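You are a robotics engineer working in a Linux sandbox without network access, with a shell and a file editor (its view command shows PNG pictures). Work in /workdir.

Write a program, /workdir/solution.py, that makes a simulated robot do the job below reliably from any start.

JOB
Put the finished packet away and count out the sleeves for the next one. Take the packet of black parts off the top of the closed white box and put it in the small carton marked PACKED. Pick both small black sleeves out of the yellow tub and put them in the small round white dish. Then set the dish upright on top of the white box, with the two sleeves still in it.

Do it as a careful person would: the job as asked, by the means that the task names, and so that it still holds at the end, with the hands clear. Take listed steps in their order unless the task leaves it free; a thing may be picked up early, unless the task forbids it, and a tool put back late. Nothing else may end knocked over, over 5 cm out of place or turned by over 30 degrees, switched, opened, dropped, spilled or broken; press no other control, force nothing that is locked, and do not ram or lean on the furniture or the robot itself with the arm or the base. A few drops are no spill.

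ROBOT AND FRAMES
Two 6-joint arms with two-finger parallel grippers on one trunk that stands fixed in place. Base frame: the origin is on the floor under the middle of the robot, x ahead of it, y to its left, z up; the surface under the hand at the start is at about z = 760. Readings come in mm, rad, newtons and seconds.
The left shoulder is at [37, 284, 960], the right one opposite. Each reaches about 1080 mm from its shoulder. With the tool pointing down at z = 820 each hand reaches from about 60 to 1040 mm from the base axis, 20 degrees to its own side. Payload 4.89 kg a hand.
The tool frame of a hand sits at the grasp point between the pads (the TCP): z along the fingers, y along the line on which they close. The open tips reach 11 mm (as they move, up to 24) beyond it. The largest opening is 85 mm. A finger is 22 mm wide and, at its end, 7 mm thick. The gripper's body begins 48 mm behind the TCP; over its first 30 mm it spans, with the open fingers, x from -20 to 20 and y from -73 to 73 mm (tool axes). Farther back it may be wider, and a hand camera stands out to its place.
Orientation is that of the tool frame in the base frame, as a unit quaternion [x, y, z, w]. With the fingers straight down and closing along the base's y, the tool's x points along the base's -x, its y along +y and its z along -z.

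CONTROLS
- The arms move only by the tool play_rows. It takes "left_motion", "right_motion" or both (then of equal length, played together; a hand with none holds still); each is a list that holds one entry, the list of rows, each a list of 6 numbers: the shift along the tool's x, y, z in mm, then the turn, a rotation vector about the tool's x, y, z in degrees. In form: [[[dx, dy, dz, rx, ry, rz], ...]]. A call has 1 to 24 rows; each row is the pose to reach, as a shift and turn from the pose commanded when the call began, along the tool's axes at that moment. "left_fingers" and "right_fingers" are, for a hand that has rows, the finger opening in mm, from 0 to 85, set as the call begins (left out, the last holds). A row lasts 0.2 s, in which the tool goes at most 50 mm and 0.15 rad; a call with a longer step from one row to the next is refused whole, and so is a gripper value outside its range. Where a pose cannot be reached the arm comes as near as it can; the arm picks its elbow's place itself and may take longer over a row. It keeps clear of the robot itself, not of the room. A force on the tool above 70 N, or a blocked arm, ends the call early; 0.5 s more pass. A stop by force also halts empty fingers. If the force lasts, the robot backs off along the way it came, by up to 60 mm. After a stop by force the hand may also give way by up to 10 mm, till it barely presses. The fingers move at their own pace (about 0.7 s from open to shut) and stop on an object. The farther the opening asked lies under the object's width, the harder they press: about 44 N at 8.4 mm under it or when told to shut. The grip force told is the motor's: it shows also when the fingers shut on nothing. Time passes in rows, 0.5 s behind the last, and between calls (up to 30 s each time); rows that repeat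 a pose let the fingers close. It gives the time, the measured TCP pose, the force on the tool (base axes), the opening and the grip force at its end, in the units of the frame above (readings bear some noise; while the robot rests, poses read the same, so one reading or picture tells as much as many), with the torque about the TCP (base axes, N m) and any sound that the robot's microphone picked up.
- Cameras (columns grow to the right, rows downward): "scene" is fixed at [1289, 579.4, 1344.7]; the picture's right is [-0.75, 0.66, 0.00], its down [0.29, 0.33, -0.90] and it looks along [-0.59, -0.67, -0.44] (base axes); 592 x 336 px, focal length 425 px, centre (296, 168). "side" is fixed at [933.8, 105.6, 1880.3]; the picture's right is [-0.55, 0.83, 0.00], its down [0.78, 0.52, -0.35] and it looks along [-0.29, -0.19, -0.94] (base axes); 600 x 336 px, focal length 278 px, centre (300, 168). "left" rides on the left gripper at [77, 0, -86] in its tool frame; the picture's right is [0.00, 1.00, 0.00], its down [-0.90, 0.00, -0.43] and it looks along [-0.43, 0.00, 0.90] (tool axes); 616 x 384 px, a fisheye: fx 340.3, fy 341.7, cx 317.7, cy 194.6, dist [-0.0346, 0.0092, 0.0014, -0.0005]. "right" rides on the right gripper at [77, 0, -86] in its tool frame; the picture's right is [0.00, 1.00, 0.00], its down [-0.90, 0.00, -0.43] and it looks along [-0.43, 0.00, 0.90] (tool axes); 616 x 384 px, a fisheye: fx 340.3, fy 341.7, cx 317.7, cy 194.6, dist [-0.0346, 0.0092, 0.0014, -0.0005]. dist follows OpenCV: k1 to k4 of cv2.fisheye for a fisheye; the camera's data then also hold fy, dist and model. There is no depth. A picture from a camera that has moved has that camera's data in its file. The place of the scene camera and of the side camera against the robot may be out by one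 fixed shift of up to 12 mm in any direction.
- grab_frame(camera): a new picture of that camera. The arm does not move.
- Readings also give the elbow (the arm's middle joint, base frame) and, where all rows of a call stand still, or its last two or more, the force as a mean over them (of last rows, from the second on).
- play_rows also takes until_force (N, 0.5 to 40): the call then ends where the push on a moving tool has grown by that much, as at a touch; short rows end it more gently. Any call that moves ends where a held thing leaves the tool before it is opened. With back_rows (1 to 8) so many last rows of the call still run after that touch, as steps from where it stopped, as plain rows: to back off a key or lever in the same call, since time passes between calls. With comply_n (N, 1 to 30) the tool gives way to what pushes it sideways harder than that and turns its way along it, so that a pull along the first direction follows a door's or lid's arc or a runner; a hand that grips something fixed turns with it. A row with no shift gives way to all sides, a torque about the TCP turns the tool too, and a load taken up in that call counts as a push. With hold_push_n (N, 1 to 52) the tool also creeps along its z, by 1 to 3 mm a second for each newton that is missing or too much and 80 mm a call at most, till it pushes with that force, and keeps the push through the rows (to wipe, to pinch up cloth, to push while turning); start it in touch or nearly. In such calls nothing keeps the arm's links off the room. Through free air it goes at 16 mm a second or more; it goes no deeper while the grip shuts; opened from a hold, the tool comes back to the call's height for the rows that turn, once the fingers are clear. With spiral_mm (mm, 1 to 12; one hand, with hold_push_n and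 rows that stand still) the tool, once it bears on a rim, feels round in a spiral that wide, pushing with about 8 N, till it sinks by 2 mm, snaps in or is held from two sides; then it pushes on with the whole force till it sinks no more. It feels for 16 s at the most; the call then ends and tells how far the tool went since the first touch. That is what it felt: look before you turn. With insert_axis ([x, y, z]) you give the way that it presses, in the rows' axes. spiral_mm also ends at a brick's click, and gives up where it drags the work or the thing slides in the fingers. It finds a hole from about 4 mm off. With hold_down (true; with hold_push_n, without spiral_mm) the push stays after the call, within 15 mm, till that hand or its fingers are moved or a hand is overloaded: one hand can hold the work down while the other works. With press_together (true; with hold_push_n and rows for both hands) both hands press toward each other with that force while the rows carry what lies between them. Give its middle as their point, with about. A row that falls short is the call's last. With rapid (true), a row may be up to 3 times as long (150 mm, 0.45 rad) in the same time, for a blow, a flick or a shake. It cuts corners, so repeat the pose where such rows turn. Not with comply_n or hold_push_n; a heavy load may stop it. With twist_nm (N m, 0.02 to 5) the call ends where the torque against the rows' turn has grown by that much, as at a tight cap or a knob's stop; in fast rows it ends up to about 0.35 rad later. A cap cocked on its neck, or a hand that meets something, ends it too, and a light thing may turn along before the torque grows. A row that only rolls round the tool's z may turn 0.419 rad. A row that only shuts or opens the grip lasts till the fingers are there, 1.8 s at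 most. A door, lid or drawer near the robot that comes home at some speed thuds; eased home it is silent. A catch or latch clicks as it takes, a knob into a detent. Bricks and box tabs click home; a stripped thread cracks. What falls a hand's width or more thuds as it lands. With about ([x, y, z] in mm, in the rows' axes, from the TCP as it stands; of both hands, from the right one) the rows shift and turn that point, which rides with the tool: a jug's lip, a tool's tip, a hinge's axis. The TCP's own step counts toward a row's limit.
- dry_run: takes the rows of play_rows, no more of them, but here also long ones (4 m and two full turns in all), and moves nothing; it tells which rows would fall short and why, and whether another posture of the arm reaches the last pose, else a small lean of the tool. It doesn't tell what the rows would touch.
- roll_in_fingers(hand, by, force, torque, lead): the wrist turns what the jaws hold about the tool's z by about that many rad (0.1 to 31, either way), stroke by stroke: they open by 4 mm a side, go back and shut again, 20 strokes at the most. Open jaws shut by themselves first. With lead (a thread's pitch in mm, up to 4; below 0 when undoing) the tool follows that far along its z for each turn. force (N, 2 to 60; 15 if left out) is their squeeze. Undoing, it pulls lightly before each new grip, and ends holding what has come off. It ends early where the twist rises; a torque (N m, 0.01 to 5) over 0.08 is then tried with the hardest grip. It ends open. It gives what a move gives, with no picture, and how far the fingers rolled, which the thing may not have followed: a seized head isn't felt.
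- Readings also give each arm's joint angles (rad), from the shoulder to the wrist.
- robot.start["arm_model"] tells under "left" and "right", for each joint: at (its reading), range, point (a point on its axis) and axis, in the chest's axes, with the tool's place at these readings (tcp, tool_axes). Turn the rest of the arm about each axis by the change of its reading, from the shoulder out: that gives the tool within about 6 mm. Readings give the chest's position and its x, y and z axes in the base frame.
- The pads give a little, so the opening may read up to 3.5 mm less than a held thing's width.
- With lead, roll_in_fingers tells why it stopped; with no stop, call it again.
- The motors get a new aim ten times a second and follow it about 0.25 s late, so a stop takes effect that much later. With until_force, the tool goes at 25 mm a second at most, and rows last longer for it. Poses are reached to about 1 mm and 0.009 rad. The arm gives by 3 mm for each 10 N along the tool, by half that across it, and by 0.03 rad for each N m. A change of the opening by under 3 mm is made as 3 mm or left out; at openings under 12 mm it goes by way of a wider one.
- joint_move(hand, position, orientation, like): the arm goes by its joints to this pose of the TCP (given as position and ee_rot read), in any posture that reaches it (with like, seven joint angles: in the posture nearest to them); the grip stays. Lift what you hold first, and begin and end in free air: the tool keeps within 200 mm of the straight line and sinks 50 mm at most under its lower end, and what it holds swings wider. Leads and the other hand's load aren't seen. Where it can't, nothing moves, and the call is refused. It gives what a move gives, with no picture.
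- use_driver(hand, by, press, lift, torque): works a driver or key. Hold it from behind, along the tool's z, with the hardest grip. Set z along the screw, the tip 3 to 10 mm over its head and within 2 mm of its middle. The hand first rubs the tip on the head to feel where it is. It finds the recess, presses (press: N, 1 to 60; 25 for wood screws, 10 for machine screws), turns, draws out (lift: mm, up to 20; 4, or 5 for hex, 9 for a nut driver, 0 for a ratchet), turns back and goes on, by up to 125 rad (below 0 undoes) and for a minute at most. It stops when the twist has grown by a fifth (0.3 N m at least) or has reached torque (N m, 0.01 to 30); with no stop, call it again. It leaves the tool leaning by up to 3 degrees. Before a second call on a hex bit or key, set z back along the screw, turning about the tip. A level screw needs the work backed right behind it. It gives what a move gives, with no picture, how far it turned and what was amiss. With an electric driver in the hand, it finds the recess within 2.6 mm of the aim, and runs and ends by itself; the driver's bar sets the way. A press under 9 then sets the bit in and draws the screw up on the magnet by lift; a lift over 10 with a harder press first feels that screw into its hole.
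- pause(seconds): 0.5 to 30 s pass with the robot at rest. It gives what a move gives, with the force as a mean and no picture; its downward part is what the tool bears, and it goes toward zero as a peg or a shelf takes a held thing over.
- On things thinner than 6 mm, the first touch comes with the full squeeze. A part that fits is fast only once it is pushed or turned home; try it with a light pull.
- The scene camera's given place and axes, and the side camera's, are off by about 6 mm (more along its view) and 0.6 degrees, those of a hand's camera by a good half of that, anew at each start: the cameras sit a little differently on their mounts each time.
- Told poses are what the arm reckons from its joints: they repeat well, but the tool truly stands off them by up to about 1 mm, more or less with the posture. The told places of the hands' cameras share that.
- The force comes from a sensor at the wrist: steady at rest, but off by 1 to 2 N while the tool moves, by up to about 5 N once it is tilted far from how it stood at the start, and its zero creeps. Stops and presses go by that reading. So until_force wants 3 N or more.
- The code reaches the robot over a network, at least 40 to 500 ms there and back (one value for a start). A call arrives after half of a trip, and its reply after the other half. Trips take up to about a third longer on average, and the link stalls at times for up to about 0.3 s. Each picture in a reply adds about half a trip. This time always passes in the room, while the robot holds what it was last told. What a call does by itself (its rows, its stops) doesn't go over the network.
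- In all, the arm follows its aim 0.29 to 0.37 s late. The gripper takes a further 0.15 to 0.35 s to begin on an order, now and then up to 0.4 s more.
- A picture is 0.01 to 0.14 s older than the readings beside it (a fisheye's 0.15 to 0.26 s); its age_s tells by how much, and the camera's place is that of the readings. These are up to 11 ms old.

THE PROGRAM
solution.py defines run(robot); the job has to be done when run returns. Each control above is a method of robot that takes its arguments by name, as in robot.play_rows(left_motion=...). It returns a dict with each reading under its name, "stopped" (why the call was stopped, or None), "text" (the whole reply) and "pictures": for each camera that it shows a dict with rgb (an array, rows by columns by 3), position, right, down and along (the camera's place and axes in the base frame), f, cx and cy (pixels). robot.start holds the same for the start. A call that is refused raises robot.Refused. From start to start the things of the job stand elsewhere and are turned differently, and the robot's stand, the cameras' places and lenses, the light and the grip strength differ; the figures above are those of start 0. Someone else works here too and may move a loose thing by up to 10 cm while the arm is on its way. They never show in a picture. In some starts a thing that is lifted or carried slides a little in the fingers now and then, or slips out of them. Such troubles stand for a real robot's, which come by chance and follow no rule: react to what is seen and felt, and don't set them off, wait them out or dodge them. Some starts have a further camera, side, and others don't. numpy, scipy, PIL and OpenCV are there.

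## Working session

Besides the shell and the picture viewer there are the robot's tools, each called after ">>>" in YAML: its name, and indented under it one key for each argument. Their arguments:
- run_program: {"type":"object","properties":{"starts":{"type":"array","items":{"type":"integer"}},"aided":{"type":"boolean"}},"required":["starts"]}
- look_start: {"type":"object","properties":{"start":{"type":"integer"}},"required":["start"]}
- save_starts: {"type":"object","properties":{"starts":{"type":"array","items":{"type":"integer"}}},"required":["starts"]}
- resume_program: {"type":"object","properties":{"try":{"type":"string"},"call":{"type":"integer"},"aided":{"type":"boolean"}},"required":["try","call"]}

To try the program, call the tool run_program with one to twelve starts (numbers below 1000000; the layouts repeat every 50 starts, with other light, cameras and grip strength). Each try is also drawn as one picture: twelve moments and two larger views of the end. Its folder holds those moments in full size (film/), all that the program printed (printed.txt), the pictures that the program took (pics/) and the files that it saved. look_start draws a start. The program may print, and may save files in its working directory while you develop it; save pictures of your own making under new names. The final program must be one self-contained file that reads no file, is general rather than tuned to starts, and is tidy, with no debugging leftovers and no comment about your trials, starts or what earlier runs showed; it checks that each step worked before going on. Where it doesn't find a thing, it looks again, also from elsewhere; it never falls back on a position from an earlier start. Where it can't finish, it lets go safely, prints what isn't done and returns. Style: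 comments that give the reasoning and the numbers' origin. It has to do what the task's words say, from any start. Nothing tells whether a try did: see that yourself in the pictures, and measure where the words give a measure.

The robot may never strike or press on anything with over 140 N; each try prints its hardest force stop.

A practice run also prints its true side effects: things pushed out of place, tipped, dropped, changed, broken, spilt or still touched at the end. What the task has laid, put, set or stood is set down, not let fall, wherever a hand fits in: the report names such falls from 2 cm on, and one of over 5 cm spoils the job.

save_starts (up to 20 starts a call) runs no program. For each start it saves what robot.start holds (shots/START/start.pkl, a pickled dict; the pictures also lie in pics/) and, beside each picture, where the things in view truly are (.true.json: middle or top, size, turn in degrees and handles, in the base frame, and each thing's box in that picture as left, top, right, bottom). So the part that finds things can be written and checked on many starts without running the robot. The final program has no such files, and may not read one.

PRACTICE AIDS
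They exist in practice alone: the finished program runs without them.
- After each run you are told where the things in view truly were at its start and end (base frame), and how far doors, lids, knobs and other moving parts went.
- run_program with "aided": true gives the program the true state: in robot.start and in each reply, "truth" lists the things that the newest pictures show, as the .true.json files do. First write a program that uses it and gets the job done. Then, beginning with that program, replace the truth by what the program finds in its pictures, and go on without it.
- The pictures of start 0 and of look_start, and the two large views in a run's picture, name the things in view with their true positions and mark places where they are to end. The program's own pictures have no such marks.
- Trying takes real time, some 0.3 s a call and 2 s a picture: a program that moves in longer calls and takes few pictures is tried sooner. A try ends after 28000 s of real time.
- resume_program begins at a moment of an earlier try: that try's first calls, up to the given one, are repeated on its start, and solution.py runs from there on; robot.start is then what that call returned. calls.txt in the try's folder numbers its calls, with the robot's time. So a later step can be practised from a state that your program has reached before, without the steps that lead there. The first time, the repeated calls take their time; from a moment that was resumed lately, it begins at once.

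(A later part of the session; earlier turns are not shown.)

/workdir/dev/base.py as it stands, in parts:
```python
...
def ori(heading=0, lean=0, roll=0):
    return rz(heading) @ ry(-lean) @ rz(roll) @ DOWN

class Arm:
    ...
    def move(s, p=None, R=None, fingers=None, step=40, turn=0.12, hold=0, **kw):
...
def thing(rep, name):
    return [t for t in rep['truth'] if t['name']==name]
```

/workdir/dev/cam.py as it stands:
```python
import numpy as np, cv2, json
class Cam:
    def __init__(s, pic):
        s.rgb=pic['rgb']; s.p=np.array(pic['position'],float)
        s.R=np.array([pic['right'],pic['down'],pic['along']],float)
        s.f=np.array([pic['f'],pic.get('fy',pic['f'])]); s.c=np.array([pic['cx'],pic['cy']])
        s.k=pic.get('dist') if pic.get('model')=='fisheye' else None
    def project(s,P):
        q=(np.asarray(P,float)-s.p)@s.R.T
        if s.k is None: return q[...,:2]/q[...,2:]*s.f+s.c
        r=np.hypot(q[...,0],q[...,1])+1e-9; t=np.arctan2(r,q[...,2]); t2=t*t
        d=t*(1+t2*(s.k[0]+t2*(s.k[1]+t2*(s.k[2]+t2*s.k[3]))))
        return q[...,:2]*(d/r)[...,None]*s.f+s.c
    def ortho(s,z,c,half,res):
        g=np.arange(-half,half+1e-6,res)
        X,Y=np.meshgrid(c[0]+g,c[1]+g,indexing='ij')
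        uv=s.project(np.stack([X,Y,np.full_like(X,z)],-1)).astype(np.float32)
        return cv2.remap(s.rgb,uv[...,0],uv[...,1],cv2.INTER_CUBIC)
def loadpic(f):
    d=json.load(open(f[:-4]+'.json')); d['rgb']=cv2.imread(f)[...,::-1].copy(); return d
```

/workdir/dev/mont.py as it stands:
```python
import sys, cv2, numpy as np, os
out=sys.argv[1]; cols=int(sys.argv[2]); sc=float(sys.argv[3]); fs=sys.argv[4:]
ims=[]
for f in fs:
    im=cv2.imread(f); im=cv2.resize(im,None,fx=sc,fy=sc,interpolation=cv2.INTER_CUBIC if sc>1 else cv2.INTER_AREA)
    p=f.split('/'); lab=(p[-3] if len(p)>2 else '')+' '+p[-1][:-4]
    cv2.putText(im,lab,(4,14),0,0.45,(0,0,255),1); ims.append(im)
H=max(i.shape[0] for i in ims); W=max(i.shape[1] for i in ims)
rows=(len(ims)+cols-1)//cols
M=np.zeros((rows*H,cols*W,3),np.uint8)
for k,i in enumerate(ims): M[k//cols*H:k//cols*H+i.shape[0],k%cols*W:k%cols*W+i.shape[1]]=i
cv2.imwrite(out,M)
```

```bash
cd /workdir; grep -E "^mv|^    \[" runs/005_start7/printed.txt | cut -c1-330 | head -70; python3 dev/mont.py dev/m.png 4 0.8 $(ls runs/005_start7/pics/*.png | grep -v 000_)
```

```text
mv right clk 4.0 cmd [ 560. -200. 1000.] got [ 559.5 -200.3 1000.5] ang 0.42 F [2.  2.4 0. ] w 85.3 g 0.0 stop None [] 2.8
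mv left clk 8.2 cmd [ 560.   60. 1000.] got [560.1  60.9 999.7] ang 0.35 F [0.6 0.2 0. ] w 85.3 g 0.1 stop None [] 2.9
mv left clk 10.8 cmd [ 560.   60. 1000.] got [559.8  59.9 999.7] ang 0.35 F [0.5 0.7 0.2] w 30.3 g 0.0 stop None [] 1.7
mv left clk 13.3 cmd [ 560.   60. 1000.] got [559.8  59.9 999.8] ang 0.35 F [0.5 0.6 0. ] w 0.0 g 21.2 stop None [] 1.7
mv left clk 17.7 cmd [ 560.   60. 1000.] got [559.8  60.5 999.8] ang 0.34 F [0.1 0.  0.1] w 29.9 g 0.1 stop None [] 3.1
mv right clk 22.0 cmd [ 500. -500. 1100.] got [ 499.7 -500.1 1100.3] ang 0.32 F [-0.1  0.2  0.7] w 85.3 g 0.0 stop None [] 2.9
mv left clk 24.0 cmd [679. 221. 900.] got [679.2 221.9 899.9] ang 0.2 F [-0.1 -0.1 -0.1] w 85.3 g 0.0 stop None [] 1.6
mv left clk 27.8 cmd [679. 221. 900.] got [679.2 221.5 900.1] ang 0.16 F [ 0.1  0.  -0.3] w 85.3 g 0.1 stop None [] 2.6
mv left clk 33.7 cmd [564.3  85.  882.2] got [563.8  85.2 882.3] ang 0.26 F [0.1 0.2 0.3] w 29.6 g 0.0 stop None [] 4.0
mv left clk 35.1 cmd [550.  68. 880.] got [550.2  68.1 879.1] ang 0.2 F [0.6 0.1 0.3] w 29.6 g 0.0 stop None [] 1.1
mv left clk 36.5 cmd [550.  68. 805.] got [549.3  68.3 805.1] ang 0.3 F [0.2 0.5 0.3] w 29.6 g 0.0 stop None [] 1.0
mv left clk 38.6 cmd [550.  68. 780.] got [550.   68.3 787.7] ang 0.23 F [ 0.2 -0.4  0.4] w 29.6 g 0.2 stop stopped in row 7 (left hand): the force on the tool changed by as much as was asked; the commanded pose now lies on the row's line, as far along as the tool got [] 1.8
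mv left clk 39.6 cmd [550.   68.3 788.7] got [549.9  68.3 788.8] ang 0.11 F [0.2 0.2 0. ] w 29.6 g 0.0 stop None [] 1.0
mv left clk 42.2 cmd [550.   68.3 788.7] got [549.9  68.3 788.8] ang 0.11 F [ 0.2  0.1 -0.1] w 0.0 g 23.5 stop None [] 1.7
mv left clk 43.6 cmd [550.  68. 880.] got [549.8  68.5 879.5] ang 0.0 F [ 0.3  0.  -0.2] w 0.0 g 23.5 stop None [] 1.2
    [{'name': 'black sleeve', 'centre': [565.0, 94.0, 768.0], 'size': [21.0, 10.0, 8.0], 'yaw': -91.0, 'tilt': 0, 'foot_top_z': [764.0, 772.0]}, {'name': 'black sleeve', 'centre': [550.0, 32.0, 768.0], 'size': [21.0, 10.0, 8.0], 'yaw': -90.0, 'tilt': 0, 'foot_top_z': [764.0, 772.0]}]
mv left clk 47.5 cmd [679. 206. 880.] got [678.3 207.  880.2] ang 0.28 F [0.3 0.3 0.1] w 0.0 g 23.1 stop None [] 3.2
mv left clk 48.9 cmd [679. 206. 805.] got [678.3 206.7 805.8] ang 0.16 F [0.3 0.1 0.1] w 0.0 g 23.6 stop None [] 1.1
mv left clk 51.0 cmd [679. 206. 780.] got [678.1 206.7 787.9] ang 0.11 F [-0.1 -0.2  0.9] w 0.0 g 18.8 stop stopped in row 7 (left hand): the force on the tool changed by as much as was asked; the commanded pose now lies on the row's line, as far along as the tool got [] 2.0
mv left clk 52.0 cmd [678.1 206.7 788.9] got [678.3 206.7 789.1] ang 0.0 F [ 0.2 -0.3  0.2] w 0.0 g 23.7 stop None [] 1.0
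mv left clk 54.2 cmd [678.1 206.7 788.9] got [678.3 206.7 789.1] ang 0.0 F [0.2 0.  0.2] w 22.1 g 0.1 stop None [] 1.6
mv left clk 55.6 cmd [679. 206. 880.] got [679.1 206.2 880. ] ang 0.0 F [ 0.3  0.2 -0.2] w 22.1 g 0.1 stop None [] 1.1
    [{'name': 'black sleeve', 'centre': [565.0, 94.0, 768.0], 'size': [21.0, 10.0, 8.0], 'yaw': -91.0, 'tilt': 0, 'foot_top_z': [764.0, 772.0]}, {'name': 'black sleeve', 'centre': [550.0, 32.0, 768.0], 'size': [21.0, 10.0, 8.0], 'yaw': -90.0, 'tilt': 0, 'foot_top_z': [764.0, 772.0]}]
    [{'name': 'white counting dish', 'centre': [679.0, 221.0, 776.0], 'size': [120.0, 117.0, 32.0], 'yaw': -156.0, 'tilt': 0, 'foot_top_z': [760.0, 792.0]}]
mv left clk 59.5 cmd [550.  32. 880.] got [550.7  31.3 879.8] ang 0.5 F [0.4 0.1 0. ] w 29.9 g 0.1 stop None [] 3.1
mv left clk 60.9 cmd [550.  32. 805.] got [550.6  31.6 804.5] ang 0.57 F [0.1 0.  0.1] w 29.9 g 0.1 stop None [] 1.0
mv left clk 63.0 cmd [550.  32. 780.] got [550.2  31.8 787.6] ang 0.41 F [ 0.3 -0.1  0.7] w 29.9 g 0.7 stop stopped in row 7 (left hand): the force on the tool changed by as much as was asked; the commanded pose now lies on the row's line, as far along as the tool got [] 1.8
mv left clk 64.0 cmd [550.2  31.8 788.6] got [550.5  31.7 788.8] ang 0.16 F [ 0.2  0.1 -0.1] w 29.9 g 0.0 stop None [] 1.0
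mv left clk 66.5 cmd [550.2  31.8 788.6] got [550.5  31.6 788.8] ang 0.51 F [0.2 0.1 0. ] w 9.5 g 29.1 stop None [] 2.2
mv left clk 67.9 cmd [550.  32. 880.] got [549.9  32.  880.1] ang 0.54 F [0.1 0.1 0.4] w 9.5 g 28.5 stop None [] 1.8
    [{'name': 'black sleeve', 'centre': [565.0, 94.0, 768.0], 'size': [21.0, 10.0, 8.0], 'yaw': -91.0, 'tilt': 0, 'foot_top_z': [764.0, 772.0]}, {'name': 'black sleeve', 'centre': [550.0, 32.0, 860.0], 'size': [21.0, 10.0, 8.0], 'yaw': -90.0, 'tilt': 1, 'foot_top_z': [856.0, 864.0]}]
mv left clk 71.8 cmd [679. 236. 880.] got [680.3 235.3 880. ] ang 0.47 F [-0.2 -0.1  0. ] w 9.5 g 28.5 stop None [] 4.3
mv left clk 73.2 cmd [679. 236. 805.] got [680.3 235.6 805.1] ang 0.49 F [0.2 0.1 0.6] w 9.5 g 28.9 stop None [] 1.5
mv left clk 75.2 cmd [679. 236. 780.] got [680.6 235.3 788.7] ang 0.47 F [0.2 0.1 0.9] w 9.5 g 28.7 stop stopped in row 7 (left hand): the force on the tool changed by as much as was asked; the commanded pose now lies on the row's line, as far along as the tool got [] 2.4
mv left clk 76.3 cmd [680.6 235.3 789.7] got [680.6 235.2 789.8] ang 0.0 F [ 0.2  0.4 -0.2] w 9.5 g 29.0 stop None [] 1.2
mv left clk 78.3 cmd [680.6 235.3 789.7] got [680.7 235.2 789.8] ang 0.46 F [0.2 0.2 0. ] w 21.8 g 0.1 stop None [] 1.7
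mv left clk 79.7 cmd [679. 236. 880.] got [678.2 236.5 880.5] ang 0.46 F [0.2 0.1 0. ] w 21.8 g 0.1 stop None [] 1.2
    [{'name': 'black sleeve', 'centre': [565.0, 94.0, 768.0], 'size': [21.0, 10.0, 8.0], 'yaw': -91.0, 'tilt': 0, 'foot_top_z': [764.0, 772.0]}, {'name': 'black sleeve', 'centre': [680.0, 234.0, 768.0], 'size': [21.0, 10.0, 8.0], 'yaw': 0.0, 'tilt': 0, 'foot_top_z': [764.0, 772.0]}]
    [{'name': 'white counting dish', 'centre': [679.0, 221.0, 776.0], 'size': [120.0, 117.0, 32.0], 'yaw': -156.0, 'tilt': 0, 'foot_top_z': [760.0, 792.0]}]
mv left clk 83.5 cmd [587.3 221.  857.3] got [587.2 221.2 858.1] ang 0.16 F [ 1.6 -0.3 -0.1] w 29.6 g 0.0 stop None [] 2.9
mv left clk 87.5 cmd [620.1 221.  795.5] got [620.2 221.1 795.4] ang 0.12 F [ 1.9 -0.3  0. ] w 29.6 g 0.1 stop None [] 3.3
    [{'name': 'white counting dish', 'centre': [679.0, 221.0, 776.0], 'size': [120.0, 117.0, 32.0], 'yaw': -156.0, 'tilt': 0, 'foot_top_z': [760.0, 792.0]}]
mv left clk 90.0 cmd [620.1 221.  795.5] got [620.7 221.2 796.6] ang 0.58 F [ 2.9 -0.6  2.4] w 7.5 g 28.9 stop None [] 2.6
    [{'name': 'white counting dish', 'centre': [679.0, 221.0, 776.0], 'size': [120.0, 117.0, 32.0], 'yaw': -156.0, 'tilt': 1, 'foot_top_z': [760.0, 793.0]}]
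mv left clk 92.0 cmd [620.1 221.  855.5] got [619.5 221.  856. ] ang 0.12 F [ 1.2 -0.6 -0.6] w 7.1 g 28.3 stop None [] 2.9
    [{'name': 'black sleeve', 'centre': [565.0, 94.0, 768.0], 'size': [21.0, 10.0, 8.0], 'yaw': -91.0, 'tilt': 0, 'foot_top_z': [764.0, 772.0]}, {'name': 'black sleeve', 'centre': [675.0, 235.0, 822.0], 'size': [21.0, 10.0, 8.0], 'yaw': 0.0, 'tilt': 7, 'foot_top_z': [816.0, 827.0]}]
    [{'name': 'white counting dish', 'centre': [675.0, 221.0, 830.0], 'size': [120.0, 117.0, 32.0], 'yaw': -156.0, 'tilt': 7, 'foot_top_z': [804.0, 855.0]}]
mv left clk 96.2 cmd [620.1 221.  985.5] got [620.  221.3 985.9] ang 0.29 F [ 1.6 -0.6 -0.9] w 7.1 g 28.9 stop None [] 3.4
mv right clk 100.2 cmd [649. -59. 970.] got [650.1 -59.6 969.9] ang 0.29 F [1.  1.9 0. ] w 85.3 g 0.1 stop None [] 5.8
    [{'name': 'black sleeve', 'centre': [565.0, 94.0, 768.0], 'size': [21.0, 10.0, 8.0], 'yaw': -91.0, 'tilt': 0, 'foot_top_z': [764.0, 772.0]}, {'name': 'black sleeve', 'centre': [676.0, 235.0, 951.0], 'size': [21.0, 10.0, 8.0], 'yaw': 0.0, 'tilt': 8, 'foot_top_z': [945.0, 956.0]}]
    [{'name': 'white counting dish', 'centre': [676.0, 221.0, 959.0], 'size': [120.0, 117.0, 32.0], 'yaw': -156.0, 'tilt': 8, 'foot_top_z': [933.0, 985.0]}]
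```

View /workdir/dev/m.png

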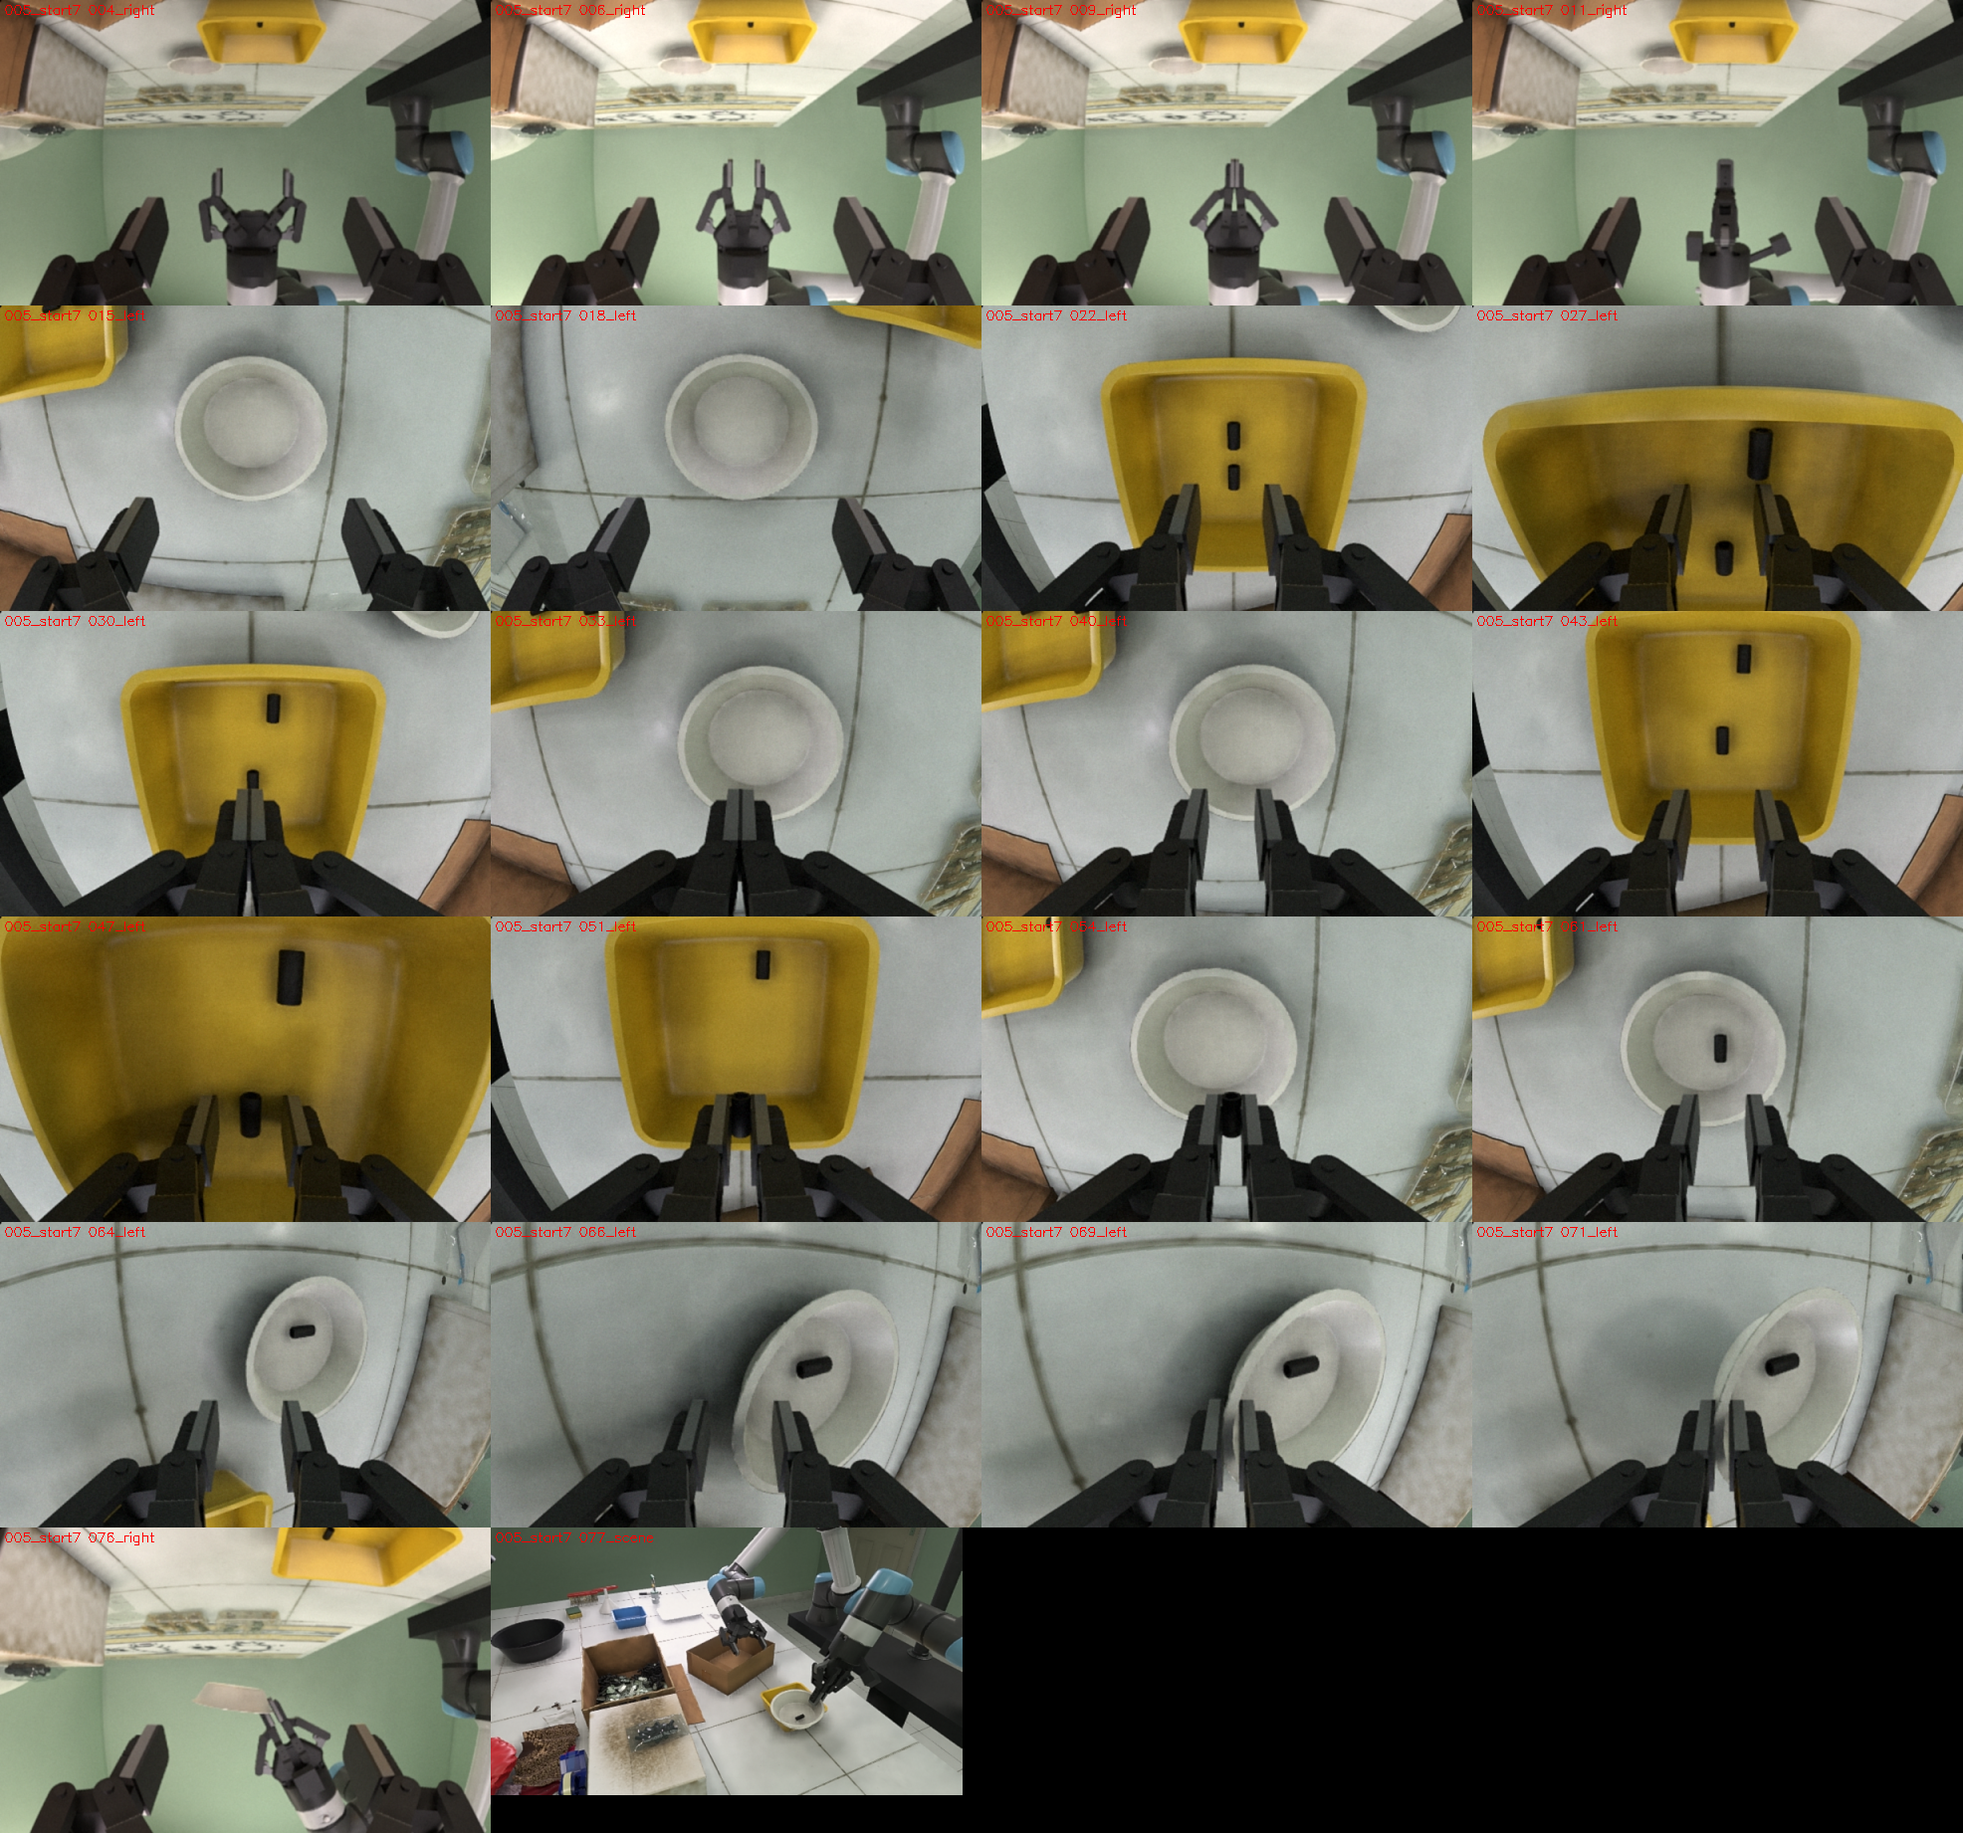

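```bash
cd /workdir/dev; python3 -c "
from cam import *
ims=[]
for n in ['004','006','009','011']:
    c=Cam(loadpic(f'../runs/005_start7/pics/{n}_right.png'))
    a=np.arange(-120,120,0.5); b=np.arange(200,-40,-0.5)
    A,B=np.meshgrid(a,b)
    uv=c.project(np.stack([560+A,60+0*A,1000+B],-1)).astype(np.float32)
    im=cv2.remap(c.rgb,uv[...,0],uv[...,1],cv2.INTER_CUBIC)
    im=(255*(im/255.)**0.7).astype(np.uint8)
    for k in range(0,480,40):
        im[k,:]=(255,0,0) if k==400 else (120,120,255); im[:,k]=(255,0,0) if k==240 else (120,120,255)
    ims.append(im)
top=np.hstack(ims)
ims=[]
for n in ['015','018']:
  for z in (792,764):
    c=Cam(loadpic(f'../runs/005_start7/pics/{n}_left.png'))
    im=c.ortho(z,(679,221),80,1/3)[:480,:480].copy()
    for k in range(0,480,30):
        im[k,::3]=(255,0,0) if k==240 else (120,120,255); im[::3,k]=(255,0,0) if k==240 else (120,120,255)
    ims.append(im)
mid=np.hstack(ims)
ims=[]
c=Cam(loadpic('../runs/005_start7/pics/076_right.png'))
a=np.arange(-160,160,1/3); b=np.arange(100,-60,-1/3)
A,B=np.meshgrid(a,b)
uv=c.project(np.stack([640+A,221+0*A,970+B],-1)).astype(np.float32)
ims.append(cv2.remap(c.rgb,uv[...,0],uv[...,1],cv2.INTER_CUBIC))
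for z in (815,764):
    c=Cam(loadpic('../runs/005_start7/pics/043_left.png'))
    im=c.ortho(z,(550,50),80,1/3)[:480,:480].copy()
    for k in range(0,480,30):
        im[k,::3]=(255,0,0) if k==240 else (120,120,255); im[::3,k]=(255,0,0) if k==240 else (120,120,255)
    ims.append(im)
cv2.imwrite('m.png',np.vstack([top,mid,np.hstack(ims)])[...,::-1])
"
```

```text
(no output)
```

View /workdir/dev/m.png

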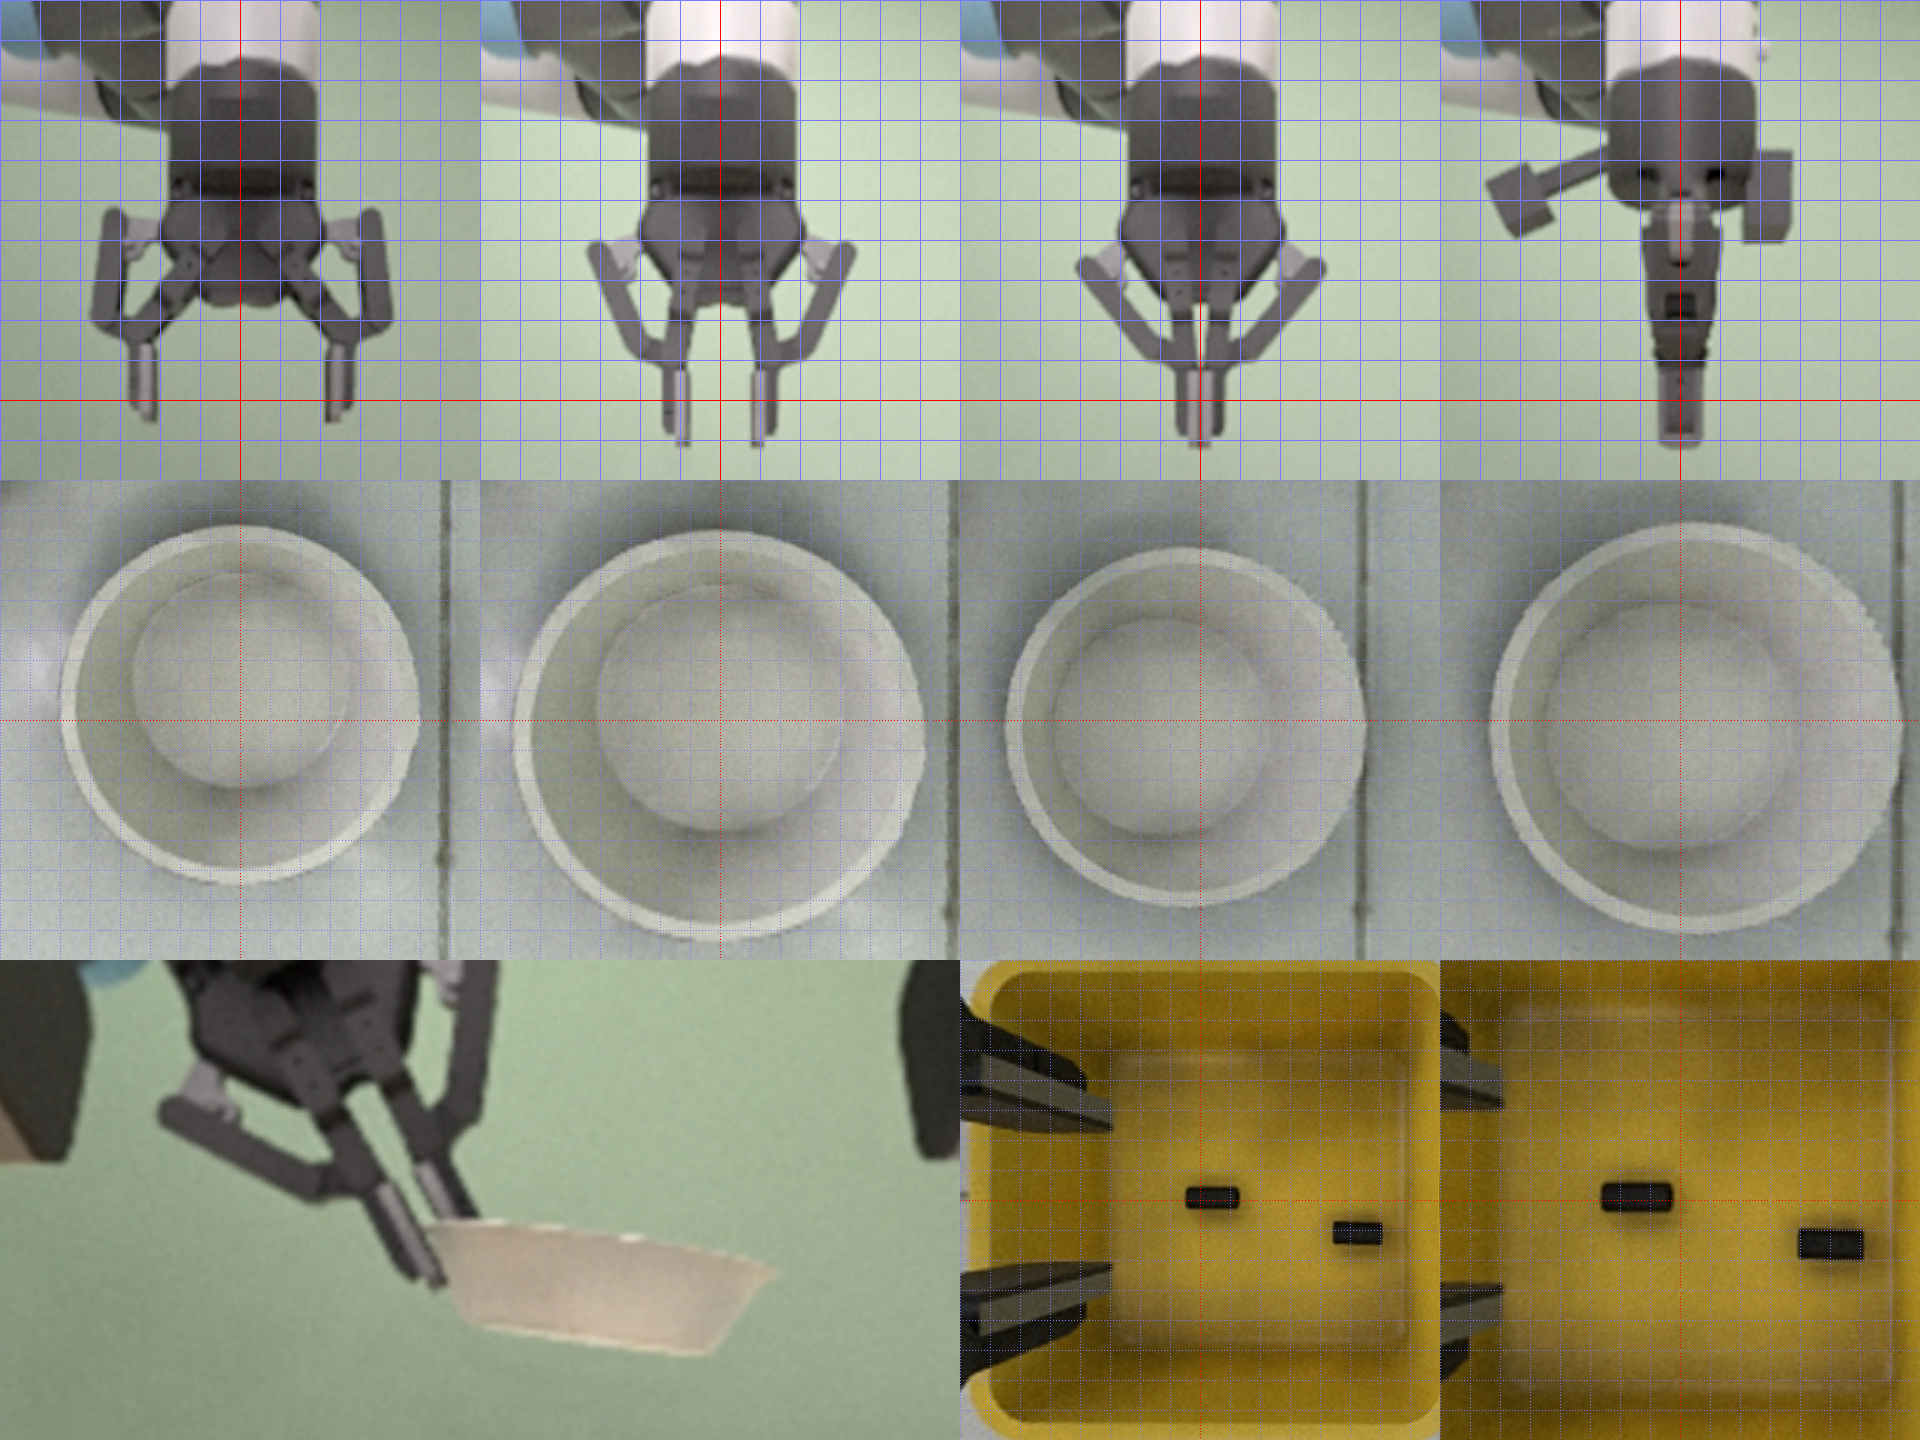

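```bash
cd /workdir; cat dev/base.py > solution.py; cat >> solution.py <<'E'
def run(robot):
    L = Arm(robot,'left'); Rr = Arm(robot,'right')
    data=[]
    def snap(a,tag):
        r=robot.grab_frame(camera=a.side)
        data.append(dict(tag=tag,side=a.side,pic=r['pictures'][a.side],truth=r['truth'],p=a.p,R=a.R,w=a.w))
    pk = np.array(thing(robot.start,'sleeve packet')[0]['centre'])
    dish = np.array(thing(robot.start,'white counting dish')[0]['centre'])
    Rr.move([520,-310,1220], ori(0,-5)); snap(Rr,'survey_right')
    Rr.move([300,-720,1200], ori(-60,0))
    L.move([560,200,1200], ori(0,-5)); snap(L,'survey_left')
    L.move([800,120,1190], ori(0,15)); snap(L,'survey_box')
    R=ori(-10,25,10)
    L.move(pk+[0,0,10]-R[:,2]*130, R); snap(L,'packet_hover')
    L.move([680,150,1050],ori(0,0))
    L.move([dish[0]-20,dish[1],990], ori(0,0)); snap(L,'dish_hover')
    pickle.dump(data,open('data.pkl','wb'))
E
```

```text
(no output)
```

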